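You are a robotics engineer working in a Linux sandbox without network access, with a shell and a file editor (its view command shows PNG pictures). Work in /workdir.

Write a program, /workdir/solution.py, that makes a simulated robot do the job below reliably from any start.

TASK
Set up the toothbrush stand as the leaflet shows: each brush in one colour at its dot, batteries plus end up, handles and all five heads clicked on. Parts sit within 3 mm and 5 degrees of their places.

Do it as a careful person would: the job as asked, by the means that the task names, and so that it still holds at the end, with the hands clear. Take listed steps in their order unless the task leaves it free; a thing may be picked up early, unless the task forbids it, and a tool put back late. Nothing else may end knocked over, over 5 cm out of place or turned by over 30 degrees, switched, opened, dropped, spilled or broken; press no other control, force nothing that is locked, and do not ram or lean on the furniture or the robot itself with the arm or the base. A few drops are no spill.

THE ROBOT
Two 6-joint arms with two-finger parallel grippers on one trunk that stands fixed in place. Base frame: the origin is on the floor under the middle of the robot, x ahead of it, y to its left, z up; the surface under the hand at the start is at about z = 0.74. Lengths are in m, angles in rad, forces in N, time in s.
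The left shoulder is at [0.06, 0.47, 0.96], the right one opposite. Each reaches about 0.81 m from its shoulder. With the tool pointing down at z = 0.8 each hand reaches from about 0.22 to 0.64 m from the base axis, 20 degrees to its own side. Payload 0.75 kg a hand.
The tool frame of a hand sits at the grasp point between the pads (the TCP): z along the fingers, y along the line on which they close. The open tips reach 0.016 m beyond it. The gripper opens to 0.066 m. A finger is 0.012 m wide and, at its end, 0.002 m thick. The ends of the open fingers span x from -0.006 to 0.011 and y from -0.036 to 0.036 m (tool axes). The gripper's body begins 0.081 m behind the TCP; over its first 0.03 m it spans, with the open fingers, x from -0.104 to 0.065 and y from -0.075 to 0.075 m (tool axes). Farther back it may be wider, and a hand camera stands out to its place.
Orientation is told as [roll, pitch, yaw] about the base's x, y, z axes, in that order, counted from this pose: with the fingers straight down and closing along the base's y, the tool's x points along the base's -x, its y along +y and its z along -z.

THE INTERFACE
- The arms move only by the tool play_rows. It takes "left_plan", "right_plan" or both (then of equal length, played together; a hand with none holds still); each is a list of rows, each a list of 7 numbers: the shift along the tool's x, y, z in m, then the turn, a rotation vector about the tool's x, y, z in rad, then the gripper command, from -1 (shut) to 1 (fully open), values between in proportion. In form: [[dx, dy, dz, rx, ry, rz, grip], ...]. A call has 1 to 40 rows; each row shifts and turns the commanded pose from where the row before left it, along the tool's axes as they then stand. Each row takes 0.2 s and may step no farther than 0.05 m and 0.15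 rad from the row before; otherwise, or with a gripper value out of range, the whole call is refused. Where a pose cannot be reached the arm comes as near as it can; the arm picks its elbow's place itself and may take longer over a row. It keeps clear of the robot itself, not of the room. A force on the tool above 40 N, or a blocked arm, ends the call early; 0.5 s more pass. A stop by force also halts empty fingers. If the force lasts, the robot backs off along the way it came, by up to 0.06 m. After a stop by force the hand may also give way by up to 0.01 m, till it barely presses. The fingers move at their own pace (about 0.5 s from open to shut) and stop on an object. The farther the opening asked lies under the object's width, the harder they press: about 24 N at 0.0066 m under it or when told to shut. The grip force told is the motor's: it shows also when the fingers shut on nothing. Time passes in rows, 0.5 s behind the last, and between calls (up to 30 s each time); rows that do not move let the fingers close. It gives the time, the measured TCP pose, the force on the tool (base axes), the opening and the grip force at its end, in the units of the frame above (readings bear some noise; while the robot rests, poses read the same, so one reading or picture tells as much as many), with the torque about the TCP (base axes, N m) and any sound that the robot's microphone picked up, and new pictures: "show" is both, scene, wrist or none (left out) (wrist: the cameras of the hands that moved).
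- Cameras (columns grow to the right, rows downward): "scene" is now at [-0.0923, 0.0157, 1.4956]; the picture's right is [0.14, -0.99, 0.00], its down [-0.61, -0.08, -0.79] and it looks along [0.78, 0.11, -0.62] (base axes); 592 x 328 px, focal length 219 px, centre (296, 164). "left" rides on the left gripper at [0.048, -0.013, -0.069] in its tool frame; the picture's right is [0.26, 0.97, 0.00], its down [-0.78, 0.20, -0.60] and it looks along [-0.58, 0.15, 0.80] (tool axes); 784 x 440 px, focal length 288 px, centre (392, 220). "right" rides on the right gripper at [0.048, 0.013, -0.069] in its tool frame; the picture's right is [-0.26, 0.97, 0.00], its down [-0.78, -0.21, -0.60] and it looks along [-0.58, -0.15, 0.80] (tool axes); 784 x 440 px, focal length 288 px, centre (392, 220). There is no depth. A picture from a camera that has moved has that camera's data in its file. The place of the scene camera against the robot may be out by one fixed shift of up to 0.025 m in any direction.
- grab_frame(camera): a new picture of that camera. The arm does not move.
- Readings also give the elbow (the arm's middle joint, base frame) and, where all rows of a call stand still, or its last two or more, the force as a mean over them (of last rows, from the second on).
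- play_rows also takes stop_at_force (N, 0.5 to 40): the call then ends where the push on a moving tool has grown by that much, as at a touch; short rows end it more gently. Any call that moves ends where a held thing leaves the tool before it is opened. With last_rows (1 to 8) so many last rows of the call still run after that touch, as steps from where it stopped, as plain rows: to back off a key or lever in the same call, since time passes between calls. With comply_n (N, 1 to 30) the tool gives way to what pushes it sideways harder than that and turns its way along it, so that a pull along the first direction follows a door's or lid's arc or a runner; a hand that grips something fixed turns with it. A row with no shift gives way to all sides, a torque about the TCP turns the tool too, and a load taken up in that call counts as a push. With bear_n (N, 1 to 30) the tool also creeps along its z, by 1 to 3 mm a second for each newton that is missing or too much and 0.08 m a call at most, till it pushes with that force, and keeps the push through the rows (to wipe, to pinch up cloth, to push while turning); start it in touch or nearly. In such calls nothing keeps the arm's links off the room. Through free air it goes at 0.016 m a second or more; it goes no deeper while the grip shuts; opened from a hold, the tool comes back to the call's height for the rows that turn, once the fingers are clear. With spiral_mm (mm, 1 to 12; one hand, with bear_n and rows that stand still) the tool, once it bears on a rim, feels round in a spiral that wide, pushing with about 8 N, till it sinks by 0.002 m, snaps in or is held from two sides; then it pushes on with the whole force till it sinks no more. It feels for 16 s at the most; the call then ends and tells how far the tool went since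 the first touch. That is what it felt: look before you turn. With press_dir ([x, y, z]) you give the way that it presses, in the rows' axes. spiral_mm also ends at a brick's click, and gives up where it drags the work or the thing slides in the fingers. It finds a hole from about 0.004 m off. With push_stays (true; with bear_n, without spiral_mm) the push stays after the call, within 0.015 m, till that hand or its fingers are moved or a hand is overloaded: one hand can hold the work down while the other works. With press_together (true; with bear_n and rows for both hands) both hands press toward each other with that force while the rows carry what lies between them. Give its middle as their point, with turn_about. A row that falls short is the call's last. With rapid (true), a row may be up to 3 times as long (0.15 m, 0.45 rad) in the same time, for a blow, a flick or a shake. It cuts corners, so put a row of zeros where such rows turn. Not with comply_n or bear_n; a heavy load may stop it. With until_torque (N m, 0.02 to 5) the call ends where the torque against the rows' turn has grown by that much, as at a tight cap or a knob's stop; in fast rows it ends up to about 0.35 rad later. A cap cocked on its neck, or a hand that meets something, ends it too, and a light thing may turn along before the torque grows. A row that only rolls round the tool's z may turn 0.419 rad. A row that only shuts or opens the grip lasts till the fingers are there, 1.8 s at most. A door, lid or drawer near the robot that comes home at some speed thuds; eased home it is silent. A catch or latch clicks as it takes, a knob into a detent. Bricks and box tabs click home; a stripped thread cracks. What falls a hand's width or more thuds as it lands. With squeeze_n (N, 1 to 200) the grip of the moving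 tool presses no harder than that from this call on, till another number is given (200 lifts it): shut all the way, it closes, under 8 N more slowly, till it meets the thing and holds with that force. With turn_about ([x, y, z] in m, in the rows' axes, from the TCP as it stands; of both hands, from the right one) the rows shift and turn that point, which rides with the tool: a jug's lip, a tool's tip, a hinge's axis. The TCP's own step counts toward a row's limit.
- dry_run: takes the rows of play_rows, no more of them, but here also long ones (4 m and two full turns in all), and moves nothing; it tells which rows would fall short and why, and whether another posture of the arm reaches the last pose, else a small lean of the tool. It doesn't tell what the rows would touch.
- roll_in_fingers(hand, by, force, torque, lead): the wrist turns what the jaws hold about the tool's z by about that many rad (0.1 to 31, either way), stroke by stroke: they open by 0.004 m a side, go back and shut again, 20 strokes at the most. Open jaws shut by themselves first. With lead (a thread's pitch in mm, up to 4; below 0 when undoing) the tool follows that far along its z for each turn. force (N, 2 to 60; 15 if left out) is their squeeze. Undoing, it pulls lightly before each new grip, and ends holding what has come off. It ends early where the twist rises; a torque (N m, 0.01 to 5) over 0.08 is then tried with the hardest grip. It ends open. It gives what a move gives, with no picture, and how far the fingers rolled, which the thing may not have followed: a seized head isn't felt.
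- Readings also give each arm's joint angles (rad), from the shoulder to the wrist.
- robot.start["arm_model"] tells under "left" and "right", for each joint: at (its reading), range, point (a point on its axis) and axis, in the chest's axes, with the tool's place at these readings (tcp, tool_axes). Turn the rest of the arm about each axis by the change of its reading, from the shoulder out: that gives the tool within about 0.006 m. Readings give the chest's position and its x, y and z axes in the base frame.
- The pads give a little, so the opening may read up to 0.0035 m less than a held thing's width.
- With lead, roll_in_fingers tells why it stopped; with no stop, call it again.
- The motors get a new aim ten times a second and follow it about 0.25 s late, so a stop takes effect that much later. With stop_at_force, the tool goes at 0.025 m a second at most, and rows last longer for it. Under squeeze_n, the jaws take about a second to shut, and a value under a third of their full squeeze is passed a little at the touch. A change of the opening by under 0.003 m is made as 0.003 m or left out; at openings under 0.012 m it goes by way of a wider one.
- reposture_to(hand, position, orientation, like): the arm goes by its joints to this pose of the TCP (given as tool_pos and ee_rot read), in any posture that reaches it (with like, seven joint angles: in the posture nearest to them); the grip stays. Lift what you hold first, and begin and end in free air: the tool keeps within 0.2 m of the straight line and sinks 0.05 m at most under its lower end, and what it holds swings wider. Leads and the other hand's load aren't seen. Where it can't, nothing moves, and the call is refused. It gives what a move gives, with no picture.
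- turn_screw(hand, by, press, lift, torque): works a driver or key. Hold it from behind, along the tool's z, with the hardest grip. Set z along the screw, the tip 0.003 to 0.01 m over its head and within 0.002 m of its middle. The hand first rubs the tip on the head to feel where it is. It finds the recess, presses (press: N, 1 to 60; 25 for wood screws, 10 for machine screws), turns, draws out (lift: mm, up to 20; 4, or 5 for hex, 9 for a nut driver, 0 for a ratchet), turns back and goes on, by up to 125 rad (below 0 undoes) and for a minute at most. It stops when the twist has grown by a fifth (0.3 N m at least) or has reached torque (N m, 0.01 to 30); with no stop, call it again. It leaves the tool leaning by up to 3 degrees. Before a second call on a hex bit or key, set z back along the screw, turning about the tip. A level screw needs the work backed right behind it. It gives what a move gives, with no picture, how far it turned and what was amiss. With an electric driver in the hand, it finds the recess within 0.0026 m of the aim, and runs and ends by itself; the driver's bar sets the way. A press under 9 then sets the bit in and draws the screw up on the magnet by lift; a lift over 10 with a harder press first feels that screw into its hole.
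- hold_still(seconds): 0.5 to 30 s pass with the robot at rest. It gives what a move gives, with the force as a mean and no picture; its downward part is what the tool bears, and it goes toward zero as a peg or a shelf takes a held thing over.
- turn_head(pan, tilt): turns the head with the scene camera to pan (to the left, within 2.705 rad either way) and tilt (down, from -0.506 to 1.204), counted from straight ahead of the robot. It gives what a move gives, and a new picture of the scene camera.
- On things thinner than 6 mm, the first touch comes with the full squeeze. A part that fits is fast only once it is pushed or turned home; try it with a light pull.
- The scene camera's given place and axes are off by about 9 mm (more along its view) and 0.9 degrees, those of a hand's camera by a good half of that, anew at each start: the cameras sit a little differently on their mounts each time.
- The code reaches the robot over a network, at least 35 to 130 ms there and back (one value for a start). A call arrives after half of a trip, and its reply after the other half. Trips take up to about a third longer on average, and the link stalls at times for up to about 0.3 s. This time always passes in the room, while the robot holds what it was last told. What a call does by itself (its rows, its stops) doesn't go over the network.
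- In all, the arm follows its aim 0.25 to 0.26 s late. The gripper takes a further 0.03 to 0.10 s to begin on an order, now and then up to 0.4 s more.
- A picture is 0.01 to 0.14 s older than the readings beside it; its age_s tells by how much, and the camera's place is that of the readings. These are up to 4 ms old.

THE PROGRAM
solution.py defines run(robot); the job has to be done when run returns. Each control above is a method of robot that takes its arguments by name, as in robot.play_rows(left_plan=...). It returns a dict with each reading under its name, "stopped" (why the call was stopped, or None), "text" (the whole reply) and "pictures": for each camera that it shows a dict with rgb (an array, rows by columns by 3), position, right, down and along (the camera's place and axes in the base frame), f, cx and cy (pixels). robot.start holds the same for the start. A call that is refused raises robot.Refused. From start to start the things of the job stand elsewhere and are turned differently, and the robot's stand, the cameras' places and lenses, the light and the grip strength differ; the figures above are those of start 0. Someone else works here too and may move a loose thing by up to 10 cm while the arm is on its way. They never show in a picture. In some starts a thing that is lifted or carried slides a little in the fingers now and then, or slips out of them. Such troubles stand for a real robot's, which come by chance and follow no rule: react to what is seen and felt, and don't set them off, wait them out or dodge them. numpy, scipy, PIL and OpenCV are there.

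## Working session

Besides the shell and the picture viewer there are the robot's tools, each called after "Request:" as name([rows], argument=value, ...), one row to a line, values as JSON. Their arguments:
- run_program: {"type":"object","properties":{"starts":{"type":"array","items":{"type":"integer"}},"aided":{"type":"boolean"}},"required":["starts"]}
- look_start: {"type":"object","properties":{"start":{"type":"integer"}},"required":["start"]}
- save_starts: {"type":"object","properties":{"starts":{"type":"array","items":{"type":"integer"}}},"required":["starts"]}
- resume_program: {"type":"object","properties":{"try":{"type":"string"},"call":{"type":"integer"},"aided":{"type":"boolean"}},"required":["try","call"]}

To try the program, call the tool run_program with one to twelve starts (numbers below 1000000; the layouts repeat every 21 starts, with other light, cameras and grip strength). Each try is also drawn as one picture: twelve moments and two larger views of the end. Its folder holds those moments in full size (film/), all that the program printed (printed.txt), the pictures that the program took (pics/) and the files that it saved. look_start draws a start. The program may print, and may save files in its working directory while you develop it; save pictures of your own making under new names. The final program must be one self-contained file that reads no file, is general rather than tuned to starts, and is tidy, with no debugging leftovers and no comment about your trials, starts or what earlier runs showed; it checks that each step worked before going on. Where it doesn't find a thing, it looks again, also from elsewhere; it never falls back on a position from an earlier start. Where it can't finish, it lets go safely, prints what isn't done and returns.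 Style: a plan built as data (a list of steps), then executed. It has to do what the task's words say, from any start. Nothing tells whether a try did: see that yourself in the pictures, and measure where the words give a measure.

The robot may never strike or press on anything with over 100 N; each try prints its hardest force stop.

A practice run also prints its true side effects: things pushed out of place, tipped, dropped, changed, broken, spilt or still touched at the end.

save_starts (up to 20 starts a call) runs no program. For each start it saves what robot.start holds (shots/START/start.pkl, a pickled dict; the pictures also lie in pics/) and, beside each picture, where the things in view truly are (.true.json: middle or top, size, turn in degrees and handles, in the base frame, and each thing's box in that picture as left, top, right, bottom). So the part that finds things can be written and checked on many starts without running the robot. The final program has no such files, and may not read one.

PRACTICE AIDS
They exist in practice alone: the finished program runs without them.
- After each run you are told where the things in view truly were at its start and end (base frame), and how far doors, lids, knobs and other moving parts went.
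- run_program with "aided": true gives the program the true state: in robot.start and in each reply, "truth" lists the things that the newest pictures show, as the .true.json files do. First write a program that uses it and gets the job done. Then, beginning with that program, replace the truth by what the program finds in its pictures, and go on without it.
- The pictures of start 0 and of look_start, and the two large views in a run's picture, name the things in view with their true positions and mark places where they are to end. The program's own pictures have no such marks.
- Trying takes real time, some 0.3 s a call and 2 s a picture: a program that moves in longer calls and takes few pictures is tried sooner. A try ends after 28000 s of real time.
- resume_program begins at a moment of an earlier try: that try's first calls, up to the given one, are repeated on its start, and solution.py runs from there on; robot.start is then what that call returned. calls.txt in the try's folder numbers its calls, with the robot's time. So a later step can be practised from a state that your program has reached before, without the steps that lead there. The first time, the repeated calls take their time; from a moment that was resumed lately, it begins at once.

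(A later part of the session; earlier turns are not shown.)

```bash
cd /workdir; cat src/90_job.py src/75_plan.py src/78_slide.py
```

```text
# ------------------------------------------------------------------- the job

class Job:
    """Carries out the plan."""

    def __init__(self, robot):
        self.place = Workplace(robot)
        self.eyes = Eyes(self.place)
        self.fitter = Fitter(self.place, self.eyes)
        self.tops, self.lost, self.undone, self.strokes = {}, [], [], 0
        self.faults = (Trouble, ValueError, robot.Refused)

    def spots(self, part, avoid=()):
        """Poses on free parts of the table where a part can wait."""
        place, ground = self.place, self.eyes.table(0.02)
        points = ground.at(TABLE)[ground.open & self.eyes.on_table(ground)]
        things = [*place.things(part), *avoid]
        room = np.min([length(points[:, :2] - thing.middle[:2]) - thing.shape.high[:2].max()
                       if thing in place.parts and thing.upright
                       else thing.distance(points + Z * 0.005) for thing in things], axis=0)
        reach = np.array([length(points[:, :2] - hand.arm.shoulder[:2]) for hand in place.hands])
        spots, room = [], room - part.shape.high[:2].max()
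        for away in (reach.max(0), *np.maximum(np.abs(reach - 0.42), 0.08)):
            merit = np.where(room > 0.025, np.minimum(room, 0.1) - away, -np.inf)
            for _ in range(3):
                if merit.max() > -np.inf:
                    spots.append(level(*points[merit.argmax()]))
                    merit[length(points - spots[-1][:3, 3]) < 0.08] = -np.inf
        return spots

    def carry_out(self, part, move):
        """Makes a move that ends on the table."""
        self.fitter.pick(part, move)
        turned = 0 if part.kind in ROUND or not move.grip.askew else yaw_of(move.grasp @ move.hand.hold)
        self.fitter.set_down(move.hand, move.goal @ level(0, 0, 0, turned))

    def way_aside(self, part, avoid):
        """The move that puts a part out of the way, clear of some places."""
        grasps, things = Grasps(self.place, part), self.place.things(part)
        starts = grasps.costs(part.pose, things)
        move = min((grasps.join(starts, grasps.costs(spot, things), spot, range(len(AZIMUTHS)))
                    for spot in self.spots(part, avoid)), key=lambda move: move.cost)
        if move.cost == np.inf:
            raise DeadEnd(f"the {part.name} cannot be moved out of the way")
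        return move

    def in_the_way(self, part):
        """The loose parts that are worth moving to get at one."""
        grasps, things = Grasps(self.place, part), self.place.things(part)
        near = [other for other in things if other in self.place.parts and not other.seated
                and length(other.middle - part.middle) < 0.2]
        return min((group for size in range(3) for group in itertools.combinations(near, size)),
                   key=lambda group: 2 * len(group) + grasps.costs(
                       part.pose, [thing for thing in things if thing not in group]).min())

    def choose(self, parts, goal):
        """The part to move next and its moves: one of these parts, or one in their way."""
        for relay in (False, True):
            plans = [(part, Grasps(self.place, part).plan(goal, self.spots(part) if relay else []))
                     for part in parts]
            part, moves = min(plans, key=lambda plan: sum(move.cost for move in plan[1]))
            if moves[0].cost < 4 and not relay:
                return part, moves
        if moves[0].cost > 4:
            for other in self.in_the_way(part):
                return other, [self.way_aside(other, [other.at(part.pose), other.at(other.pose)])]
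        if sum(move.cost for move in moves) == np.inf:
            raise DeadEnd(f"no way to bring the {part.name} to its place")
        return part, moves

    def put_down(self, hand):
        """Sets whatever a hand holds on a free spot: upright if it can, else as it is held."""
        place, part = self.place, hand.load
        held = frame(rotation=(hand.tool @ hand.hold)[:3, :3])
        held = shifted(held, -Z * carry(held, part.shape.skin)[:, 2].min())
        for rest in (np.eye(4), held):
            goals = np.array([spot @ level(0, 0, 0, azimuth) @ rest
                              for spot in self.spots(part) for azimuth in AZIMUTHS])
            tools = goals @ invert(hand.hold)
            gaps = place.clearance(tools, gripper_balls(hand.width + 2 * JAW_MARGIN), place.things())
            merit = np.where(gaps > 0, np.minimum(hand.arm.leeway(tools), 0.3 + gaps), 0)
            if merit.max() > 0.03:
                break
        self.fitter.set_down(hand, goals[merit.argmax()])

    def free_hands(self):
        """After trouble: backs the hands out, puts down what they hold and parks them."""
        for hand in sorted(self.place.hands, key=lambda hand: hand.parked):
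            if not hand.parked:
                hand.relax()
                hand.slide(shifted(hand.goal, Z * 0.04 if hand.load else -0.04 * hand.goal[:3, 2]),
                           0.006)
                if hand.load:
                    self.fitter.feel_load(hand)
                    self.put_down(hand)
                self.place.park(hand)
        return True

    def keep_at(self, action, *arguments):
        """Does something, tidying up and trying again when it goes wrong."""
        failures = []
        while len(failures) < 6:
            try:
                if failures or any(hand.load for hand in self.place.hands):
                    self.free_hands()
                while self.lost:
                    self.eyes.search(self.lost[-1].thing, self.lost.pop().where)
                while not action(*arguments):
                    pass
                return
            except self.faults as trouble:
                print("TROUBLE", repr(trouble), len(self.place.robot.calls))
                failures.append(trouble)
                if isinstance(trouble, DeadEnd):
                    break
                if isinstance(trouble, Lost):
                    self.lost.append(trouble)
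        raise failures[-1]

    def slide_stand(self):
        """Makes one stroke of sliding the stand; true if none is needed."""
        place, slider = self.place, Slider(self.place)
        drag = slider.plan()
        print("drag", round(slider.cost, 1), drag.end / [1, 1, DEG], [(s[0][:2], len(s[1])) for s in drag.strokes], [t.name for t in drag.swept])
        self.strokes += 1
        if not drag.strokes or self.strokes > 8:
            return True
        lane = [place.stand.at(pose) for _, poses in drag.strokes for pose in poses]
        for part in drag.swept:
            self.carry_out(part, self.way_aside(part, lane))
        _, hand, grasp = slider.hold(drag.strokes[0], place.things(place.stand))
        self.lost.append(Lost(place.stand, None))
        self.fitter.pull_stand(hand, grasp, *drag.strokes[0])
        self.eyes.search(self.lost.pop().thing, None)
        print(" found", place.stand.pose[:2, 3], yaw_of(place.stand.pose) / DEG)
        return False

    def do(self, step):
        """Brings a step's part one move nearer to its seat; true once it sits there."""
        place, fitter = self.place, self.fitter
        base = place.stand if step.base == "stand" else self.tops.get((step.base, step.socket))
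        if base is None:
            raise DeadEnd(f"its {step.base} is not in place")
        goal = base.pose @ step.seat
        parts = [part for part in place.parts if part.kind == step.kind and not part.seated
                 and (part.colour not in COLOURS or part.colour == step.socket)]
        if all(part.pose is None for part in parts):
            self.eyes.search(parts[0], None)
        parts = [part for part in parts if part.pose is not None]
        if step.kind in ("handle", "tube"):
            fitter.face(parts[0])
        part, moves = self.choose(parts, goal)
        print("STEP", step.kind, step.socket, part.name, [(m.hand.side, round(float(m.cost), 1), round(np.degrees(np.arccos(-m.grasp[2, 2]))), round(m.width / MM)) for m in moves], CLOCK())
        move = moves[0]
        if len(moves) > 1 or part not in parts:
            self.carry_out(part, move)
            return False
        fitter.pick(part, move)
        if not fitter.insert(move.hand, base, step, move.goal):
            self.undone.append(f"the {part.name} at the {step.socket} socket did not click")
        fitter.release(move.hand)
        part.pose, part.carrier, part.seat = goal, place.stand, invert(place.stand.pose) @ goal
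        fitter.check(move.hand, part)
        self.tops[step.kind, step.socket] = part
        TRUTH(move.hand, part, place.stand)
        return True

    def get_bearings(self):
        """Calibrates the arms and maps the table."""
        place = self.place
        for hand in place.hands:
            place.park(hand, directly=True)
        self.eyes.first_glance()
        print(self.eyes.survey(self.eyes.calibrate(), place.fixtures + place.parts), [p.name for p in place.parts if p.pose is None or not p.upright])

    def attempt(self, name, action, *arguments):
        """Keeps at something; notes it as not done if it fails for good."""
        try:
            self.keep_at(action, *arguments)
        except self.faults as trouble:
            self.undone.append(f"{name}: {trouble}")

    def run(self):
        self.get_bearings()
        self.attempt("sliding the stand", self.slide_stand)
        for step in PLAN:
            SAVE(self, step)
            self.attempt(f"{step.kind} at the {step.socket} socket", self.do, step)
        self.attempt("clearing the hands", self.free_hands)


def run(robot):
    job = Job(robot)
    try:
        job.run()
    except job.faults as trouble:
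        job.undone.append(f"the rest of the job: {trouble}")
    for line in job.undone:
        print("Not done:", line)


# ----------------------------------------------------------------- the plan

@dataclass
class Step:
    """One part onto its base (the stand, or the last part of a kind in that socket).

    Heights are in mm: z is that of the part's foot on the base; it has to come
    from higher by depth, and its fit is close over the last entry of that.
    """
    kind: str
    socket: str
    base: str
    z: float
    depth: float
    entry: float
    clicks: bool = False
    y: float = 0

    @property
    def seat(self):
        x = SOCKET_X[self.socket] if self.base == "stand" else 0
        return level(x * MM, self.y * MM, self.z * MM)


PLAN = [*(Step("case", colour, "stand", 10, 17, 17) for colour in COLOURS),
        *(Step("battery", colour, "case", 8, 36, 36) for colour in COLOURS),
        *(Step("handle", colour, "case", 36, 22, 8, clicks=True) for colour in COLOURS),
        *(Step("ring", colour, "handle", 82, 26, 7) for colour in COLOURS),
        *(Step("head", colour, "handle", 90, 18, 18, clicks=True) for colour in COLOURS),
        *(Step("head", "hood", "stand", 22, 16.5, 16.5, clicks=True, y=y) for y in (PEG_Y, -PEG_Y)),
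        Step("hood", "hood", "stand", 22, 72, 5),
        Step("tube", "tube", "stand", 16, 11, 11),
        Step("cup", "cup", "stand", 20, 7, 7)]


def finished(stand):
    """Each step's part as it will stand in the end."""
    parts, tops, result = kit(), {}, []
    for step in PLAN:
        part = next(part for part in parts if part.kind == step.kind and part.pose is None)
        part.pose = tops.get((step.base, step.socket), stand.pose) @ step.seat
        tops[step.kind, step.socket] = part.pose
        result.append(part)
    return result


# --------------------------------------------------------- sliding the stand

# Walls of the stand that the jaws can pinch: x, y, the tool's azimuth, width
# and how deep the fingertips go (mm and degrees).
WALLS = [(-128, 0, 90, 32, 8), (-17.5, 0, 90, 31, 8), (181.4, 0, 90, 18, 6),
         (146, 34.6, 0, 16.5, 6), (146, -34.6, 0, 16.5, 6)]
WALL_MARGIN = 8 * MM
FRICTION_RADIUS = 0.14
STRIDE = 0.02


@dataclass
class Drag:
    """Strokes that slide the stand, each as (wall, its poses on the way)."""
    cost: float
    end: np.ndarray
    strokes: list
    swept: frozenset


def levels(places):
    """Poses on the table for rows of (x, y, yaw)."""
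    poses = np.zeros((*places.shape[:-1], 4, 4)) + np.eye(4)
    cos, sin = np.cos(places[..., 2]), np.sin(places[..., 2])
    poses[..., :2, :2] = np.stack([cos, -sin, sin, cos], -1).reshape(*cos.shape, 2, 2)
    poses[..., :2, 3], poses[..., 2, 3] = places[..., :2], TABLE
    return poses


def wall_grasps(wall):
    x, y, azimuth, _, depth = wall
    return np.array([tool_pose(np.array([x, y, STAND_TOP - depth + 2.5 * np.sin(tilt * DEG)]) * MM,
                               (azimuth + flip) * DEG, tilt * DEG) @ frame(-FINGERTIP)
                     for tilt in (12, 0, 24) for flip in (0, 180)])


class Slider:
    """Finds where the stand has to be for the hands to do all steps, and a way there."""

    def __init__(self, place):
        self.place, self.rated = place, {}
        self.grasps = {part.kind: Grasps(place, part) for part in kit()}

    def stretch(self, pose):
        """A quick measure of how far the arms have to reach with the stand in a pose."""
        far = {name: [length(carry(pose, X * x * MM)[:2] - hand.arm.shoulder[:2])
                      for hand in self.place.hands] for name, x in SOCKET_X.items()}
        over = [min(far["tube"]) - 0.58, min(far["cup"]) - 0.62, min(far["hood"]) - 0.58,
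                *(far[colour][0] - 0.68 for colour in COLOURS),
                *(far[colour][1] - 0.69 for colour in COLOURS)]
        return 12 * np.maximum(over, 0).sum()

    def trouble(self, pose):
        """What the steps would cost beyond the usual with the stand in a pose."""
        stand = self.place.stand.at(pose)
        parts, total = finished(stand), 0
        fixtures = [stand, *(thing for thing in self.place.things() if thing.kind == "leaflet")]
        for number in (18, 17, 19, 16, 12, 14, 0, 2, 6, 8, 9, 11):
            part = parts[number]
            costs = self.grasps[part.kind].costs(part.pose, fixtures + parts[:number], True)
            costs = costs.reshape(2, -1).min(1)
            sources = [other.middle for other in self.place.things() if other.kind == part.kind]
            nearer = int(np.mean(sources, axis=0)[1] < 0.1) if sources else 0
            total += max(0, min(costs[nearer], costs.min() + RELAY.get(part.kind, 0.2)) - 0.6)
            if total > 9:
                break
        return total

    def strokes(self, drag):
        """The drags that are one straight pull on one wall longer."""
        things = self.place.things(self.place.stand)
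        outlines = [carry(thing.pose, thing.shape.skin[thing.shape.skin[:, 2] < 0.05][::4]
                          if thing.upright else thing.shape.skin[::4]) for thing in things]
        ways = np.array([turn(Z * angle * DEG)[:2, 0] for angle in range(0, 360, 15)])
        for wall in WALLS:
            places, path = np.tile(drag.end, (len(ways), 1)), []
            for _ in range(9):
                path.append(places)
                arm = levels(places)[:, :2, :2] @ np.array(wall[:2]) * MM
                spin = ((arm[:, 0] * ways[:, 1] - arm[:, 1] * ways[:, 0])
                        / (FRICTION_RADIUS ** 2 + (arm ** 2).sum(1)))
                places = places + STRIDE * np.c_[ways - spin[:, None] * arm[:, ::-1] * [-1, 1], spin]
            path = np.stack(path, 1)
            poses = levels(path)
            tools = poses[:, :, None] @ wall_grasps(wall)
            reached = np.array([hand.arm.leeway(tools.reshape(-1, 4, 4)).reshape(tools.shape[:3])
                                for hand in self.place.hands]) > 0.15
            fine = np.logical_and.accumulate(reached, axis=2)
            fine = fine.any((0, 3)) & (path[..., 0] - 0.19 * np.abs(np.cos(path[..., 2])) > 0.2)
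            fine &= path[..., 0] > 0.35
            hits = []
            for thing, outline in zip(things, outlines):
                local = (outline[:, :2] - path[:, :, None, :2]) @ poses[:, :, :2, :2]
                gaps = length(np.maximum(np.abs(local) - STAND.high[:2], 0)).min(-1)
                hits.append(np.logical_or.accumulate(gaps < np.minimum(gaps[:, :1] - MM, 0.016), 1))
                if thing.kind in ("board", "leaflet"):
                    fine &= ~hits[-1]
            for way, count in zip(*np.nonzero(np.logical_and.accumulate(fine, axis=1))):
                swept = drag.swept | {thing for thing, hit in zip(things, hits) if hit[way, count]}
                if count > 1:
                    yield Drag(drag.cost + 0.25 + 0.04 * count + 0.4 * len(swept - drag.swept),
                               path[way, count], [*drag.strokes, (wall, poses[way, :count + 1])],
                               swept)

    def hold(self, stroke, things):
        """The hand and grasp that clear the things best during a stroke, with the gap."""
        wall, poses = stroke
        best, balls = (-1, None, None), gripper_balls(wall[3] * MM + 2 * WALL_MARGIN)
        for hand, grasp in itertools.product(self.place.hands, wall_grasps(wall)):
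            tools = poses @ grasp
            if hand.arm.leeway(tools).min() > 0.15:
                tools = np.array([*tools, *shifted(tools[[0, -1]], Z * 0.04)])
                gap = min(self.place.clearance(tools, balls, things, table=False).min(), 0.02)
                if gap > best[0]:
                    best = (gap, hand, grasp)
        return best

    def plan(self):
        """The best drag of up to three strokes, which may be none."""
        stand = self.place.stand
        start = Drag(0, np.r_[stand.pose[:2, 3], yaw_of(stand.pose)], [], frozenset())
        cells, fresh = {None: start}, [start]

        def promise(drag):
            return drag.cost + self.stretch(levels(drag.end))

        for _ in range(3):
            grown = {}
            for drag in (longer for drag in fresh for longer in self.strokes(drag)):
                cell = tuple(np.round(drag.end / (0.03, 0.03, 10 * DEG)))
                if cell not in cells or drag.cost < cells[cell].cost:
                    cells[cell] = grown[cell] = drag
            fresh = sorted(grown.values(), key=promise)[:120:3]
        best, rated = (self.trouble(stand.pose) - 0.3, start), 0
        for drag in sorted(cells.values(), key=promise):
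            if drag.cost >= best[0]:
                continue
            fixed = [thing for thing in self.place.things(stand) if thing not in drag.swept]
            if all(self.hold(stroke, fixed)[0] > 0.008 for stroke in drag.strokes):
                best = min(best, (drag.cost + self.trouble(levels(drag.end)), drag),
                           key=lambda choice: choice[0])
                rated += 1
                if rated > (25 if best[0] < 6 else 80):
                    break
        self.cost = best[0]
        return best[1]
```

```bash
cd /workdir; cat src/65_eyes.py src/70_grasps.py
```

```text
# ---------------------------------------------------------- finding things

ROUND = ("case", "battery", "ring", "cup")
SLIM = ("battery", "handle", "head")
RESTING = doubt((6, 6, 2), (0.4, 0.4, 12))
# Height of the patch of colour by which a part is first noticed.
PATCH_HEIGHT = {"battery": 35 * MM, "handle": 12 * MM, "tube": 68 * MM, "head": 30 * MM}
AROUND = np.array([X, Y, -X, -Y]) * 7 * MM


def patch_of(part):
    return Z * PATCH_HEIGHT.get(part.kind, part.shape.middle[2])


def resting_poses(part, fallen):
    """Poses about the origin in which a part can rest: upright, or else fallen over."""
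    if not fallen:
        yaws = [0] if part.kind in ROUND else range(0, 360 if part.kind != "hood" else 180, 30)
        return [level(0, 0, 0, yaw * DEG) for yaw in yaws]
    rolls = {"hood": (0, 90), "head": (90, 180, 270), "handle": (0, 90, 180, 270)}
    poses, skin = [], part.shape.skin - part.shape.middle
    for roll in rolls.get(part.kind, (0,)):
        leans = [turn(X * pitch * DEG) @ turn(Z * roll * DEG) for pitch in range(80, 101)]
        lean = max(leans, key=lambda rotation: (skin @ rotation[2]).min())
        poses += [frame(rotation=turn(Z * yaw * DEG) @ lean) for yaw in range(0, 360, 20)]
    poses.append(frame(rotation=turn(X * np.pi)))
    return [shifted(pose, -Z * (part.shape.skin @ pose[2, :3]).min()) for pose in poses]


class Eyes:
    """Keeps the workplace's map true to the pictures."""

    def __init__(self, place):
        self.place = place
        self.calibration = Calibration(place.hands)

    def first_glance(self):
        """Places stand and leaflet roughly, from the head's camera."""
        place = self.place
        picture = place.robot.turn_head(pan=0.0, tilt=0.8)["pictures"]["scene"]
        axes = np.array([picture["right"], picture["down"], picture["along"]]).T
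        view = View(picture, frame(picture["position"], Rotation.from_matrix(axes).as_matrix()),
                    np.ones(3) * WHITE)
        ground = Ground((0.1, 0.9), (-0.55, 0.6), 0.008)
        white = ground.evidence([view], "white", TABLE + 0.02)
        _, x, y, yaw = ground.best_place([(white, slab_pattern(STAND, 0.035))],
                                         np.arange(0, 180, 4) * DEG, 0.24)
        place.stand.pose = level(x, y, TABLE, yaw)
        self.find_leaflet([view])

    def find_leaflet(self, views):
        def foot_line(points):
            across, back = np.abs(points[..., 0]), points[..., 1]
            return ((across < 0.21) * (np.abs(back - 0.07) < 0.07) * 1.0
                    - (across < 0.21) * (np.abs(back + 0.02) < 0.02) * 2.0
                    - (np.abs(across - 0.27) < 0.04) * (np.abs(back) < 0.03))

        ground = Ground((0.45, 1.15), (-0.7, 0.8), 0.008)
        white = ground.evidence(views, "white", TABLE)
        white[self.place.stand.distance(ground.at(TABLE)) < 0.035] = -1
        _, x, y, yaw = ground.best_place([(white, foot_line)], np.arange(-135, -44, 3) * DEG, 0.32)
        self.place.leaflet.pose = level(x, y, TABLE, yaw)

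    def spot_stand(self, view, shift, swing, flips=(0,)):
        """Fits the stand in a view, within about a shift and a swing of where it was."""
        stand, top = self.place.stand, TABLE + STAND_TOP * MM
        ground = Ground(*(stand.pose[:2, 3:] + np.array([-1, 1]) * (shift + 0.22)), 0.004)
        layers = [(ground.evidence([view], "white", top), slab_pattern(STAND))] * 3
        layers += [(np.maximum(ground.evidence([view], colour, top), 0),
                    spot_pattern(SOCKET_X[colour] * MM, -29 * MM, 6 * MM)) for colour in COLOURS]
        yaws = yaw_of(stand.pose) + np.arange(-swing, swing + DEG, 3 * DEG)
        fits = []
        for flip in flips:
            _, x, y, yaw = ground.best_place(layers, yaws + flip, 0.22)
            fits += [fit(stand.at(level(x, y, TABLE, yaw)), [view], doubt(20, 4), reach,
                         self.place.things(stand)) for reach in (12, 24)]
        fits = [found for found in fits if found.match > 0.6 and found.agreeing(COLOURS) > 0.6]
        return max(fits, key=lambda found: found.match, default=None)

    @staticmethod
    def balance(view, pose):
        """Takes the stand's top for the camera's white."""
        points = carry(pose, np.array([(x, y, STAND_TOP) for x in range(-180, 181, 3)
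                                       for y in range(-39, 40, 3)]) * MM)
        rgb = sample(view.raw, view.pixels(points[view.shows(points)])).astype(float)
        lit = rgb[(rgb.max(1) < CLIPPED) & (rgb.min(1) > 0.45 * np.median(rgb))]
        if len(lit) > 60:
            tint = np.median(lit / lit.mean(1, keepdims=True), axis=0)
            brightness = np.percentile((rgb / tint).max(1), 70)
            view.hand.white += 0.5 * (tint * brightness - view.hand.white)

    def calibrate(self):
        """Looks at the stand from many postures of both arms; gives the views."""
        place, calibration, views = self.place, self.calibration, []
        for hand in place.hands:
            tools = place.viewpoints(hand, place.stand.middle, (0.23, 0.28, 0.33))
            tools = list(calibration.telling(hand, tools, place.stand.middle, 10))
            while tools:
                nearest = np.abs(hand.arm.joints(np.array(tools)) - hand.joints).max(1).argmin()
                views.append(place.look_from(hand, tools.pop(nearest)))
                found = self.spot_stand(views[-1], 0.05, 12 * DEG, (0, np.pi))
                if found:
                    if not calibration.places:
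                        calibration.new_place(found.pose)
                    calibration.add(views[-1], found)
                    self.balance(views[-1], found.pose)
                    place.stand.pose = calibration.place
            calibration.note_fingers(hand, [view for view in views if view.hand is hand])
        if len(calibration.sightings) < 6:
            raise Trouble("the stand was not found")
        for reach in (14, 7, 4):
            calibration.solve()
            place.stand.pose, calibration.sightings = calibration.place, []
            views = [view.hand.view(view.picture, view.reading, view.opening) for view in views]
            for view in views:
                found = fit(place.stand, [view], doubt(reach / 2, reach / 12), reach)
                if found.match > 0.6:
                    calibration.note(view, found)
        calibration.solve()
        place.stand.pose = calibration.place
        return [view.hand.view(view.picture, view.reading, view.opening) for view in views]

    def views_of(self, thing, views, count=3):
        """The views that show a thing best."""
        others = self.place.things(thing)
        near = [view for view in views if view.shows(thing.middle[None])[0]]

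        def cost(view):
            end_on = angle_between(view.eye - thing.middle, thing.pose[:3, 2]) < 20 * DEG
            return length(view.eye - thing.middle) * (1 + (end_on and thing.kind in SLIM))

        return sorted(sorted(near, key=cost)[:2 * count], key=lambda view: cost(view)
                      / (0.05 + Outline(view, thing, others).share))[:count]

    def confirm(self, thing, views, prior=RESTING):
        """Fits a thing to its best views; gives how well they bear it out, and its pose."""
        near, things = self.views_of(thing, views), self.place.things()
        if not near:
            return 0, thing.pose
        pose = fit(thing, near, prior, 8, things).pose
        fits = [fit(thing.at(pose), [view], doubt(2.5, 1), 5, things) for view in near]
        merits = [found.merit(thing) for found in fits]
        counts = np.array([found.count for found in fits])
        return merits @ counts / (counts.sum() + 10), pose

    def table(self, cell, around=None, radius=0.17):
        """A map of what the hands can reach, or of the part of it around a point."""
        ground = Ground((0.18, 0.85), (-0.72, 0.8), cell)
        ground.open = np.min([length(ground.xy - hand.arm.shoulder[:2])
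                              for hand in self.place.hands], axis=0) < 0.82
        if around is not None:
            ground.open &= length(ground.xy - around[:2]) < radius
        if self.place.leaflet.pose is not None:
            across, back, _ = localise(self.place.leaflet.pose, ground.at(TABLE)).transpose(2, 0, 1)
            ground.open &= (back < 0.01) | (np.abs(across) > 0.2)
        return ground

    def chart_table(self, views):
        """Notes the rectangle of the table's top."""
        ground = Ground((0.1, 0.7), (-0.9, 0.95), 0.01)
        top = ground.evidence(views, "table", TABLE) > 0.3
        top = cv2.morphologyEx(top.astype(np.uint8), cv2.MORPH_OPEN, disc(2))
        _, labels, stats, _ = cv2.connectedComponentsWithStats(
            cv2.morphologyEx(top, cv2.MORPH_CLOSE, disc(3)))
        top = labels == 1 + stats[1:, 4].argmax()
        self.table_top = cv2.convexHull(ground.xy[top].astype(np.float32))

    def on_table(self, ground):
        return np.array([[cv2.pointPolygonTest(self.table_top, point, True) > 0.05
                          for point in row] for row in ground.xy.tolist()])

    def refind_stand(self):
        """Finds the stand after it was slid, with both cameras."""
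        place, calibration, fresh = self.place, self.calibration, True
        for hand in sorted(place.hands, key=lambda hand: hand.parked):
            tools = place.viewpoints(hand, place.stand.middle, (0.22, 0.27))
            for tool in calibration.telling(hand, tools, place.stand.middle, 2):
                view = place.look_from(hand, tool)
                found = self.spot_stand(view, 0.05, (30 if fresh else 6) * DEG)
                if found:
                    if fresh:
                        calibration.new_place(found.pose)
                    calibration.add(view, found)
                    place.put(place.stand, calibration.place)
                    fresh = False
        if fresh:
            raise Trouble("the stand was not found")

    def search(self, thing, where):
        """Looks for a thing that is not where it was: nearby first, then everywhere."""
        if thing is self.place.stand:
            return self.refind_stand()
        thing.carrier = thing.seat = None
        self.place.put(thing, None)
        if not (self.survey([], [thing], where) or self.survey([], [thing])):
            raise DeadEnd(f"the {thing.name} was not found")

    def find_board(self, board, seats, views, around):
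        """Finds a board by its wood and its filled seats, and the coloured parts in those."""
        place, ground = self.place, self.table(0.004, around, 0.26)
        wood = ground.evidence(views, "wood", TABLE + board.shape.height) * ground.open
        for other in place.things(board):
            wood[other.distance(ground.at(TABLE + 0.01)) < 0] = -1
        parts = [part for part in place.parts if part.carrier is board]
        fresh = [part for part in parts if part.seat is None]

        def spots(points):
            away = np.min([length(points[..., :2] - seat[:2, 3]) for seat in seats], axis=0)
            return (away < 0.028) * 0.25 - (away < 0.012) * 1.25

        layers = [(wood, slab_pattern(board.shape))] * 2 + [(wood, spots)] * bool(fresh)
        score, x, y, yaw = ground.best_place(layers, np.arange(0, 360, 3) * DEG, 0.15)
        if score < 0.3:
            return

        def sign(part, pose):
            return evidence(views, part.colour, carry(pose, patch_of(part) + AROUND)).sum()

        def signs(pose):
            return sum(max(sign(part, pose @ seat) for seat in
                           (seats if part in fresh else [part.seat])) for part in parts)

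        pose = max((level(x, y, TABLE, yaw + quarter * np.pi / 2) for quarter in
                    range(0, 4, 1 if board is place.handle_board else 2)), key=signs)
        place.put(board, self.confirm(board.at(pose), views, doubt((3, 3, 1), (0.2, 0.2, 2)))[1])
        for part in fresh:
            seat = max(seats, key=lambda seat: sign(part, board.pose @ seat))
            part.merit = self.confirm(part.at(board.pose @ seat), views,
                                      doubt((4, 4, 1), (0.2, 0.2, 2)))[0]
            if part.merit > 0.25:
                part.seat, part.pose = seat, board.pose @ seat

    def floor(self, points):
        """Height of the table, or of a board or the stand, under points."""
        heights = np.full(points.shape[:-1], TABLE)
        for thing in self.place.things():
            if thing.kind in ("board", "stand"):
                heights[thing.distance(points * [1, 1, 0] + Z * (TABLE + MM)) < 0] += thing.shape.height
        return heights

    def hunches(self, colour, height, views, around):
        """Unexplained points, at a height over the floor, that show a colour from all sides."""
        ground = self.table(0.004, around)
        points = ground.at(self.floor(ground.at(TABLE)) + height)
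        signs = np.full(ground.open.shape, -1, np.float32)
        views = [copy.copy(view) for view in views]
        for view in views:
            known = np.zeros_like(view.free)
            for thing in self.place.things():
                if thing.colour == colour and thing.kind != "stand":
                    view.hull(carry(thing.pose, thing.shape.skin), known)
            view.free = view.free & (1 - cv2.dilate(known, disc(4)))
        signs[ground.open] = evidence(views, colour, points[ground.open])
        likely = signs > -0.6
        for thing in self.place.things():
            signs[likely] -= 2 * (thing.distance(points[likely]) < 0.005)
        signs = cv2.GaussianBlur(np.maximum(signs, -1), (0, 0), 1)
        for _ in range(4):
            peak = np.unravel_index(signs.argmax(), signs.shape)
            if signs[peak] < -0.5:
                return
            away = length(points - points[peak])
            weights = np.maximum(signs - signs[peak] + 0.3, 0) * (away < 0.04)
            yield np.tensordot(weights, points, 2) / weights.sum()
            signs[away < 0.025] = -1

    def find_part(self, part, views, around=None):
        """Looks for a part, upright or fallen, wherever its colour shows."""
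        best, things = (0.33 if part.kind == "battery" else 0.42, None), self.place.things()
        for fallen in (False, True):
            poses = resting_poses(part, fallen)
            prior = doubt((8, 8, 2), (3, 3, 15)) if fallen else RESTING
            for point in self.hunches(part.colour, carry(poses[0], patch_of(part))[2], views, around):
                guesses = [part.at(shifted(pose, (point - carry(pose, patch_of(part))) * [1, 1, 0]
                                           + Z * self.floor(point))) for pose in poses]
                near = self.views_of(guesses[0], views, 2)
                fits = [fit(guess, near, prior, 8, things) for guess in guesses if near]
                for rough in sorted(fits, key=lambda found: -found.match)[:3]:
                    merit, pose = self.confirm(part.at(rough.pose), views, prior)
                    merit -= 0.12 * (1 - pose[2, 2])
                    if merit > best[0] and all(thing.distance(part.at(pose).middle) > 0
                                               for thing in things):
                        best = (merit, pose)
                if best[0] > 0.62:
                    break
            if best[0] > 0.62:
                break
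        part.merit, part.pose = best
        if part.pose is not None:
            part.carrier = None
        if part.kind == "tube" and part.pose is not None:
            self.read_tube(part, views)

    def read_tube(self, tube, views):
        """Turns the tube's pose so that its print lies on the front."""
        print_area = np.array([(x, -9, z) for x in range(-6, 7) for z in range(52, 72)]) * MM
        sides = []
        for pose in (tube.pose, tube.pose @ level(0, 0, 0, np.pi)):
            points, inks = carry(pose, print_area), []
            for view in views:
                if (angle_between(view.eye - tube.middle, -pose[:3, 1]) < 65 * DEG
                        and length(view.eye - tube.middle) < 0.45 and view.shows(points).all()
                        and not hidden(points[::37], view.eye, self.place.things(tube)).any()):
                    rgb = view.colours(view.pixels(points))
                    inks.append(np.std(rgb[:, 1] / (rgb[:, 0] + 0.02)))
            sides.append((np.median(inks) if inks else 0.045, pose))
        tube.inks = [side[0] for side in sides]
        tube.pose = max(sides, key=lambda side: side[0])[1]

    def interpret(self, views, wanted, around, last_round):
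        """Finds what it can of the wanted things."""
        place = self.place
        for board, seats in ((place.handle_board, HANDLE_HOLES), (place.peg_board, RING_POSTS)):
            if any(thing.pose is None and board in (thing, thing.carrier) for thing in wanted):
                self.find_board(board, seats, views, around)
        for part in wanted:
            if part.pose is None and part in place.parts and (last_round or not part.carrier):
                self.find_part(part, views, around)

    def survey(self, views, wanted, around=None):
        """Looks over the table, more closely each round, till the wanted things are found."""
        place, views = self.place, list(views)
        grid = Ground((0.27, 0.82), (-0.66, 0.76), 0.03).xy.reshape(-1, 2)
        cells = np.c_[grid, np.full(len(grid), TABLE + 0.03)]
        cells = cells[np.min([length(grid - hand.arm.shoulder[:2]) for hand in place.hands], 0) < 0.8]
        if around is not None:
            cells = cells[length(cells[:, :2] - around[:2]) < 0.16]
        spots = cells[np.all(np.round(cells[:, :2] / 0.03) % (4 if around is None else 2) == 0, 1)]

        def seen(view, limit):
            return (view.shows(cells) & (length(cells - view.eye) < limit)
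                    & ~hidden(cells, view.eye, place.things()))

        for limit, times in ((0.42, 1), (0.36, 2), (0.30, 3)):
            options = []
            for hand in place.hands:
                probe = copy.copy(hand.open_view)
                for spot in spots:
                    for tool in place.viewpoints(hand, spot, [limit - 0.1], swings=(-50, 0, 50)):
                        probe.pose = tool @ hand.mount
                        options.append((hand, tool, seen(probe, limit)))
            count = sum(seen(view, limit).astype(int) for view in views) + np.zeros(len(cells))
            chosen = []
            while options:
                gains = [(shown & (count < times)).sum() for _, _, shown in options]
                if max(gains) < 4:
                    break
                chosen.append(options.pop(int(np.argmax(gains))))
                count += chosen[-1][2]
            for hand, tool, _ in sorted(chosen, key=lambda o: (o[0].parked, o[0].side, o[1][1, 3])):
                views.append(place.look_from(hand, tool))
            if around is None:
                self.find_leaflet(views)
                self.chart_table(views)
            self.interpret(views[::-1], wanted, around, times == 3)
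            if all(thing.pose is not None for thing in wanted):
                return True
        return False



# ---------------------------------------------------------- choosing grasps

PINCH = np.array([3.7, 0, 10]) * MM
FINGERTIP = np.array([3.7, 0, 15.7]) * MM
TILTS = np.array([-45, -30, -15, 0, 8, 16, 24, 32, 40, 48, 56]) * DEG
AZIMUTHS = np.arange(0, 360, 10) * DEG
JAW_MARGIN = 5 * MM


@dataclass
class Grip:
    """Where to pinch a part, in mm and degrees.

    A flat place takes the tool at an azimuth, or half a turn from that.  A grip that
    is askew by up to some angle, and short of the part's axis, only serves to fetch it.
    """
    height: float
    width: float
    azimuth: float = None
    askew: float = 0
    short: float = 0


# The grips of each kind, best first.
GRIPS = {"case": [Grip(30, 26)],
         "battery": [Grip(47, 14.3), Grip(30, 14.3)],
         "handle": [Grip(68, 24)],
         "ring": [Grip(7.7, 21.6)],
         "head": [Grip(22, 12.9), Grip(36, 9.7), Grip(48, 7.8)],
         "hood": [Grip(70, 40, 90), Grip(74, 56, 90, askew=30, short=12)],
         "tube": [Grip(98, 10, 0), Grip(32, 28)],
         "cup": [Grip(64, 55.9), Grip(74, 56.8)]}
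RELAY = {"head": 3.0, "ring": 1.0, "tube": 0.1}
SQUEEZE = {"hood": 12, "tube": 10, "cup": 10}


@dataclass
class Move:
    """One hand takes a part by a grasp (the tool in the part's frame) to a pose."""
    hand: Hand
    grasp: np.ndarray
    grip: Grip
    goal: np.ndarray
    cost: float

    @property
    def width(self):
        return self.grip.width * MM


def stand_off(part, grasp):
    """How far the tool backs out along its fingers to be well clear of the part."""
    skin = localise(grasp, part.shape.skin)
    between = np.abs(skin[:, 0] - PINCH[0]) < 0.03
    return 0.028 - skin[between, 2].min(initial=0)


class Grasps:
    """Rates all ways to hold a part, by hand, grip, tilt and azimuth."""

    def __init__(self, place, part):
        self.place, self.part, self.grips = place, part, GRIPS[part.kind]
        self.tools = np.array([[[
            level(0, 0, 0, azimuth) @ tool_pose((-grip.short * MM, 0, grip.height * MM), 0, tilt)
            @ frame(-PINCH) for azimuth in AZIMUTHS] for tilt in TILTS] for grip in self.grips])
        self.own = np.zeros(self.tools.shape[:3])
        for number, grip in enumerate(self.grips):
            gaps = place.clearance(self.tools[number].reshape(-1, 4, 4),
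                                   gripper_balls(grip.width * MM), [part.at(np.eye(4))], table=False)
            fits = gaps.reshape(len(TILTS), -1) > -1.5 * MM
            awkward = 0.3 * number + ((TILTS - 16 * DEG) / (50 * DEG)) ** 2 + 0.5 * (TILTS < 0)
            self.own[number] = awkward[:, None]
            if grip.azimuth is not None:
                skew = np.abs(wrap(AZIMUTHS / DEG - grip.azimuth, 180))
                fits &= skew < grip.askew + 1
                self.own[number] += skew / 30
            if part.kind in ("ring", "head", "cup"):
                self.own[number] += 1.5 * ramp(TILTS, 30 * DEG, 50 * DEG)[:, None]
            if part.kind == "head":
                self.own[number] += 0.5 * ramp(-np.sin(AZIMUTHS), 0.6, 0.9)
            self.own[number][~fits] = np.inf

    def costs(self, pose, things, exact=False):
        """What it costs to have the part in a pose, for every way to hold it."""
        costs = np.full((2, *self.own.shape), np.inf)
        things = [thing for thing in things
                  if length(thing.middle - pose[:3, 3]) < thing.shape.radius + 0.3]
        for side, hand in enumerate(self.place.hands):
            for number, grip in enumerate(self.grips):
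                tools = pose @ self.tools[number]
                leeway = np.minimum(hand.arm.leeway(tools.reshape(-1, 4, 4)),
                                    hand.arm.leeway(shifted(tools, Z * 0.04).reshape(-1, 4, 4)))
                leeway = leeway.reshape(tools.shape[:2])
                live = (leeway > 0.03) & np.isfinite(self.own[number])
                if not live.any() or (exact and grip.askew):
                    continue
                tools, balls = tools[live], gripper_balls(grip.width * MM + 2 * JAW_MARGIN)
                gaps = self.place.clearance(tools, balls, things)
                for shift in [*(Z * np.array([[0.02], [0.045], [0.075]])),
                              *(-tools[:, :3, 2] * np.array([[[0.02]], [[0.045]]]))]:
                    free = gaps > 0
                    gaps[free] = np.minimum(gaps[free], self.place.clearance(
                        shifted(tools, shift)[free], balls, things))
                cost = (2.5 * ramp(gaps, 12 * MM, 0) ** 2 + 1.5 * ramp(leeway[live], 0.3, 0) ** 2
                        + self.own[number][live])
                costs[side, number][live] = np.where(gaps > 0.5 * MM, cost, np.inf)
        return costs

    def join(self, starts, ends, goal, turns):
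        """The cheapest move between two cost tables, the goal turned by any of some steps."""
        totals = np.array([starts + np.roll(ends, -steps, axis=-1) for steps in turns])
        choice, side, *way = np.unravel_index(totals.argmin(), totals.shape)
        return Move(self.place.hands[side], self.tools[tuple(way)], self.grips[way[0]],
                    goal @ level(0, 0, 0, AZIMUTHS[turns[choice]]), totals.min())

    def turns(self):
        """The azimuth steps by which the part may be turned without a difference."""
        count = len(AZIMUTHS)
        return (range(count) if self.part.kind in ROUND
                else (0, count // 2) if self.part.kind == "hood" else (0,))

    def plan(self, goal, spots):
        """The moves that bring the part to a goal: directly, or by way of one of the spots."""
        things, anyhow = self.place.things(self.part), range(len(AZIMUTHS))
        starts, ends = self.costs(self.part.pose, things), self.costs(goal, things, True)
        best = [self.join(starts, ends, goal, self.turns())]
        for spot in spots if best[0].cost > 4 else ():
            middles = self.costs(spot, things)
            for steps in (0,) if self.part.kind in ROUND else anyhow:
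                there = np.roll(middles, -steps, axis=-1)
                moves = [self.join(starts, there, spot @ level(0, 0, 0, AZIMUTHS[steps]),
                                   anyhow if self.part.kind in ROUND else (0,)),
                         self.join(there, ends, goal, self.turns())]
                if sum(move.cost for move in moves) + 1 < sum(move.cost for move in best):
                    best = moves
        return best
```

```bash
cd /workdir; cat src/10_geometry.py src/30_arm.py; cat tools/x_log.py tools/x5.py tools/x7.py tools/s.sh tools/t19.py; ls; ls runs* tries* 2>/dev/null | tail -30
```

```text
"""Sets up the toothbrush stand as its leaflet shows.

The hand cameras find every thing by fitting its known shape to the pictures.
Views of the stand calibrate both arms.  The stand is slid to where both arms
reach all of it, and the parts are then put on in the order of the leaflet,
each one steered by camera, pushed home and checked.

Lengths are in metres and angles in radians, except in the shape tables (mm).
A pose is a 4 x 4 matrix.
"""
import copy
import itertools
from dataclasses import dataclass, field, replace

import cv2
import numpy as np
from scipy.spatial.distance import cdist
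from scipy.spatial.transform import Rotation

# ---------------------------------------------------------------- geometry

MM = 0.001
DEG = np.pi / 180
TABLE = 0.74
X, Y, Z = np.eye(3)


class Trouble(Exception):
    """A step did not work out."""


class DeadEnd(Trouble):
    """A step cannot work out, however often it is tried."""


def turn(vector):
    """Rotation matrix of a rotation vector."""
    return cv2.Rodrigues(np.asarray(vector, float))[0]


def turn_vector(matrix):
    return Rotation.from_matrix(matrix).as_rotvec()


def frame(position=(0, 0, 0), rotation=np.eye(3)):
    pose = np.eye(4)
    pose[:3, :3], pose[:3, 3] = rotation, position
    return pose


def level(x, y, z, yaw=0.0):
    """An upright pose."""
    return frame((x, y, z), turn(Z * yaw))


def yaw_of(pose):
    return np.arctan2(pose[1, 0], pose[0, 0])


def wrap(angle, period=2 * np.pi):
    return (angle + period / 2) % period - period / 2


def invert(pose):
    return frame(-pose[:3, 3] @ pose[:3, :3], pose[:3, :3].T)


def carry(pose, points):
    """Points of a frame, told in its parent frame."""
    return points @ pose[:3, :3].T + pose[:3, 3]


def localise(pose, points):
    """Points of the parent frame, told in the frame."""
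    return (points - pose[:3, 3]) @ pose[:3, :3]


def shifted(pose, shift):
    moved = pose.copy()
    moved[..., :3, 3] += shift
    return moved


def nudged(pose, step):
    """The pose shifted by step[:3] and turned about its origin by step[3:]."""
    return frame(pose[:3, 3] + step[:3], turn(step[3:]) @ pose[:3, :3])


def step_between(start, end):
    """The step that nudges one pose into another."""
    return np.r_[end[:3, 3] - start[:3, 3],
                 turn_vector(end[:3, :3] @ start[:3, :3].T)]


def length(vectors):
    return np.linalg.norm(vectors, axis=-1)


def unit(vectors):
    return vectors / (length(vectors)[..., None] + 1e-12)


def angle_between(a, b):
    return np.arccos(np.clip(unit(a) @ unit(b), -1, 1))


def ramp(value, low, high):
    """0 at low, 1 at high, straight in between."""
    return np.clip((value - low) / (high - low), 0, 1)


# -------------------------------------------------------------- kinematics

UPPER_ARM = np.array([0.05955, 0, 0.3])
FOREARM = 0.3
HAND_LENGTH = 0.1998
POINTING_DOWN = np.diag([-1.0, 1.0, -1.0])
JOINT_RANGE = np.array([[-2.1, -1.78, 0.37, -2.3, 0.12, -3.03], [2.1, 1.215, 2.98, 2.3, 2.18, 3.03]])
TRUNK_FRONT, TRUNK_TOP = 0.24, 0.85
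JOINT_RESERVE = np.array([0.08, -0.02, 0.08, 0.08, 0.08, 0.08])


def tool_pose(position, azimuth, tilt):
    """The tool with level jaws, leaning by tilt so that it points out along azimuth."""
    return frame(position, turn(Z * azimuth) @ turn(Y * -tilt) @ POINTING_DOWN)


class Arm:
    """Joints: waist, shoulder, elbow, forearm roll, wrist pitch, wrist roll."""

    def __init__(self, side):
        self.sign = 1 if side == "left" else -1
        self.shoulder = np.array([0.06, 0.47 * self.sign, 0.96])
        self.sense = np.array([-1, 1, 1, -1, 1, -1]) if side == "left" else np.ones(6)
        self.offsets = np.zeros(6)

    def chain(self, joints):
        """The tool's pose, and a point and the axis of each joint."""
        rotation, point, points, axes = np.eye(3), self.shoulder, [], []
        links = (0 * Z, UPPER_ARM, FOREARM * Z, 0 * Z, 0 * Z, HAND_LENGTH * Z)
        for angle, axis, link in zip(joints, (Z, Y, Y, Z, Y, Z), links):
            points.append(point)
            axes.append(rotation @ axis)
            rotation = rotation @ turn(axis * angle)
            point = point + rotation @ link
        return frame(point, rotation), np.array(points), np.array(axes)

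    def tool(self, joints):
        return self.chain(joints)[0]

    def jacobian(self, joints):
        tool, points, axes = self.chain(joints)
        return np.vstack([np.cross(axes, tool[:3, 3] - points).T, axes.T])

    def joints(self, tools):
        """Elbow-up joint angles for one tool pose or many."""
        wrist = tools[..., :3, 3] - HAND_LENGTH * tools[..., :3, 2] - self.shoulder
        upper, lean = length(UPPER_ARM), np.arctan2(UPPER_ARM[0], UPPER_ARM[2])
        bend = np.arccos(np.clip((length(wrist) ** 2 - upper ** 2 - FOREARM ** 2)
                                 / (2 * upper * FOREARM), -1, 1))
        waist = np.arctan2(wrist[..., 1], wrist[..., 0])
        shoulder = (np.arctan2(length(wrist[..., :2]), wrist[..., 2]) - lean
                    - np.arctan2(FOREARM * np.sin(bend), upper + FOREARM * np.cos(bend)))
        elbow = bend + lean
        forearm = Rotation.from_euler("ZY", np.stack([waist, shoulder + elbow], -1))
        rest = np.swapaxes(forearm.as_matrix(), -1, -2) @ tools[..., :3, :3]
        return np.stack([waist, shoulder, elbow,
                         np.arctan2(rest[..., 1, 2], rest[..., 0, 2]),
                         np.arccos(np.clip(rest[..., 2, 2], -1, 1)),
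                         np.arctan2(rest[..., 2, 1], -rest[..., 2, 0])], -1)

    def leeway(self, tools):
        """How far these poses are from the joints' limits (rad) and from the trunk (dm)."""
        joints, (low, high) = self.joints(tools) - self.offsets, JOINT_RANGE
        palm = tools[..., 0, 3] - 0.08 * tools[..., 0, 2]
        trunk = 10 * np.maximum(palm - TRUNK_FRONT, tools[..., 2, 3] - TRUNK_TOP)
        return np.minimum((np.minimum(joints - low, high - joints) - JOINT_RESERVE).min(-1), trunk)


# Finger sections in the tool frame, mm: z, lowest and highest x, and how far
# its inner and outer face lie beyond half the opening.
FINGER = np.array([(15.7, -1.3, 8.8, 0, 1.8), (8, -4, 10.3, 0.7, 5.2), (0, -6.8, 11.9, 1.5, 8.7),
                   (-9, -10, 13.7, 2.3, 12.6), (-18, -13.1, 15.5, 3.2, 16.5),
                   (-32, -20, 19, 4.5, 22), (-44, -25, 26, 6, 25), (-56, -30, 32, 8, 27),
                   (-72, -22, 22, 9, 27)]) * MM
# Balls that fill the gripper's body, mm: xs, ys, zs, radius.
BODY = [((-16, 0, 16), np.linspace(-64, 64, 11), (-91,), 13),
        ((36, 52), (-16, 0, 16), (-84,), 14),
        ((-24, 0), (-16, 16), (-120,), 20),
        ((-50, -75), (-12, 12), (-128,), 16),
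        ((-100,), (-12, 12), (-118,), 18),
        ((0,), (0,), (-155, -185, -210), 32)]
FULL_OPEN = 0.066


def finger_points(opening, side):
    """Corners of one finger's sections in the tool frame."""
    return np.array([(x, side * (opening / 2 + y), z) for z, *spans in FINGER
                     for x in spans[:2] for y in spans[2:]])


def fingertips(opening):
    """The straight-edged ends of both fingers as a shape in the tool frame."""
    ends, lofts = FINGER[[4, 0]] / MM, []
    for side in (-1, 1):
        lofts.append(Loft(
            [(z, ((high - low) / 2, (outer - inner) / 2, 0.1), "finger")
             for z, low, high, inner, outer in ends],
            centres=[((low + high) / 2, side * (opening / MM + inner + outer) / 2)
                     for z, low, high, inner, outer in ends]))
        lofts[-1].colours[0] = None
    return Shape(*lofts)


def gripper_balls(opening):
    """Rows of (x, y, z, radius) that stand for the gripper."""
    balls = [(x, side * (opening / 2 + y), z, 0) for z, low, high, inner, outer in FINGER
             for x in np.linspace(low, high, 2 + int((high - low) / 0.014))
             for y in np.linspace(inner, outer, 2 + int((outer - inner) / 0.014))
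             for side in (-1, 1)]
    balls += [np.array([*centre, radius]) * MM for *spans, radius in BODY
              for centre in itertools.product(*spans)]
    return np.array(balls)

import pickle as _pk, time as _tm
class Recorder:
    def __init__(s,robot):
        s._r=robot;s.start=robot.start;s.Refused=robot.Refused;s.calls=[];REC.append(s);s.shot=None
    def __getattr__(s,name):
        def call(**k):
            if len(s.calls)>CAP:raise KeyboardInterrupt
            r=getattr(s._r,name)(**k);q=dict(r,pictures={c:{a:b for a,b in p.items() if a!='rgb'} for c,p in (r.get('pictures') or {}).items()});s.calls.append((name,k,q));s.shot=len(s.calls)-1;return r
        return call
    def save(s,extra=None): _pk.dump((s.start,s.calls,(extra,NOTES)),open('log.pkl','wb'))

NOTES=[];CAP=1500
def NOTE(tag,thing,view,found,step):
    print(f'  [{REC[0].shot}]{tag} {thing.name} m{found.match:.2f}/{found.merit(thing):.2f} n{found.count}',(step[:3]*1e3).round(1),(step[3:]/DEG).round(1))
    NOTES.append((tag,thing.name,REC[0].shot,view.pose,view.tool,view.opening,view.hand.white.copy(),found.pose))
REC=[]
def told(r,name):
    return [(t['centre'],t['yaw'],t['tilt']) for t in r.get('truth') or [] if name(t['name'])]
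def TRUTH(hand,part,stand):
    T=REC[0].calls[REC[0].shot][2].get('truth') or []
    st=[t for t in T if 'stand' in t['name']]
    if not st:return
    S=level(*st[0]['centre'][:2],TABLE,st[0]['yaw']*DEG);want=localise(stand.pose,part.middle)
    c=[t for t in T if part.kind in t['name'] and 'board' not in t['name'] and (part.kind!='battery' or t['name']=='battery')]
    if not c:return
    t=min(c,key=lambda t:length(localise(S,np.array(t['centre']))-want))
    print('TRUE',t['name'],((localise(S,np.array(t['centre']))-want)*1e3).round(1),'yaw',wrap(t['yaw']-st[0]['yaw'],360),'tilt',t['tilt'],'stand',st[0]['centre'][:2],st[0]['yaw'])
def CLOCK():
    t=[c[2].get('t') for c in REC[0].calls[-5:] if c[2].get('t')]
    return f'call {len(REC[0].calls)} t{t[-1] if t else 0:.0f} cpu{_tm.process_time():.0f}'
def SAVE(job,step):
    print('MARK',PLAN.index(step),len(REC[0].calls))
_Job=Job
class Job(_Job):
    def run(s):
        try:super().run()
        finally:s.place.robot.save([(t.name,t.pose) for t in s.place.things()])
_run=run
def run(robot):
    np.set_printoptions(precision=2,suppress=True,linewidth=190)
    try:_run(Recorder(robot))
    except KeyboardInterrupt:print('CAPPED')
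    print('END',CLOCK())
FULL=list(PLAN)
_fin=finished
def finished(stand):
    global PLAN
    keep,PLAN=PLAN,FULL
    try:return _fin(stand)
    finally:PLAN=keep
PLAN=[s for s in FULL if s.socket not in('pink','green') and s.kind not in('battery',)]
#!/bin/sh
for d in /workdir/runs/$1_*; do echo "== $d"; grep -E "${2:-STEP|TRUE|TROUBLE|AGAIN|drag |DOUBT|NOT H|ENTRY|Not done|END|CAPPED|Error|rror:}" $d/printed.txt | sed 's/stand \[.*//; s/  */ /g' | cut -c1-150; done
from dbg import *
import sys
r=Replay(sys.argv[1])
for i in range(int(sys.argv[2]),int(sys.argv[3])):
    n,k,x=r.calls[i]
    if n=='grab_frame':print(i,'grab');continue
    s=k.get('hand') or ('left' if 'left_plan' in k else 'right');rows=np.array(k.get(s+'_plan',[[0]*7]))
    print(i,n[:5],s[0],len(rows),'sum',(rows[:,:3].sum(0)*1e3).round(),'pos',np.array(x[s+'_tool_pos']).round(3).tolist(),np.array(x[s+'_ee_rot']).round(2).tolist(),'q',np.array(x[s+'_joint angles'])[READ_JOINTS].round(2).tolist(),'F',np.round(x[s+'_wrist_force']).tolist(),round(x[s+'_opening']*1e3),x.get('heard') or '',(x['stopped'] or '')[:90])
build.py
pics
runs
shots
solution.py
src
start0
tools
view
014_start5
015_start2
016_start2
018_start11
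018_start13
019_start0
019_start11
019_start13
019_start2
020_start0
021_start21
021_start22
021_start24
021_start25
021_start29
021_start30
021_start32
021_start35
021_start38
021_start40
022_start35
023_start35
024_start35
025_start35
026_start21
026_start24
026_start26
026_start30
026_start32
026_start35
```

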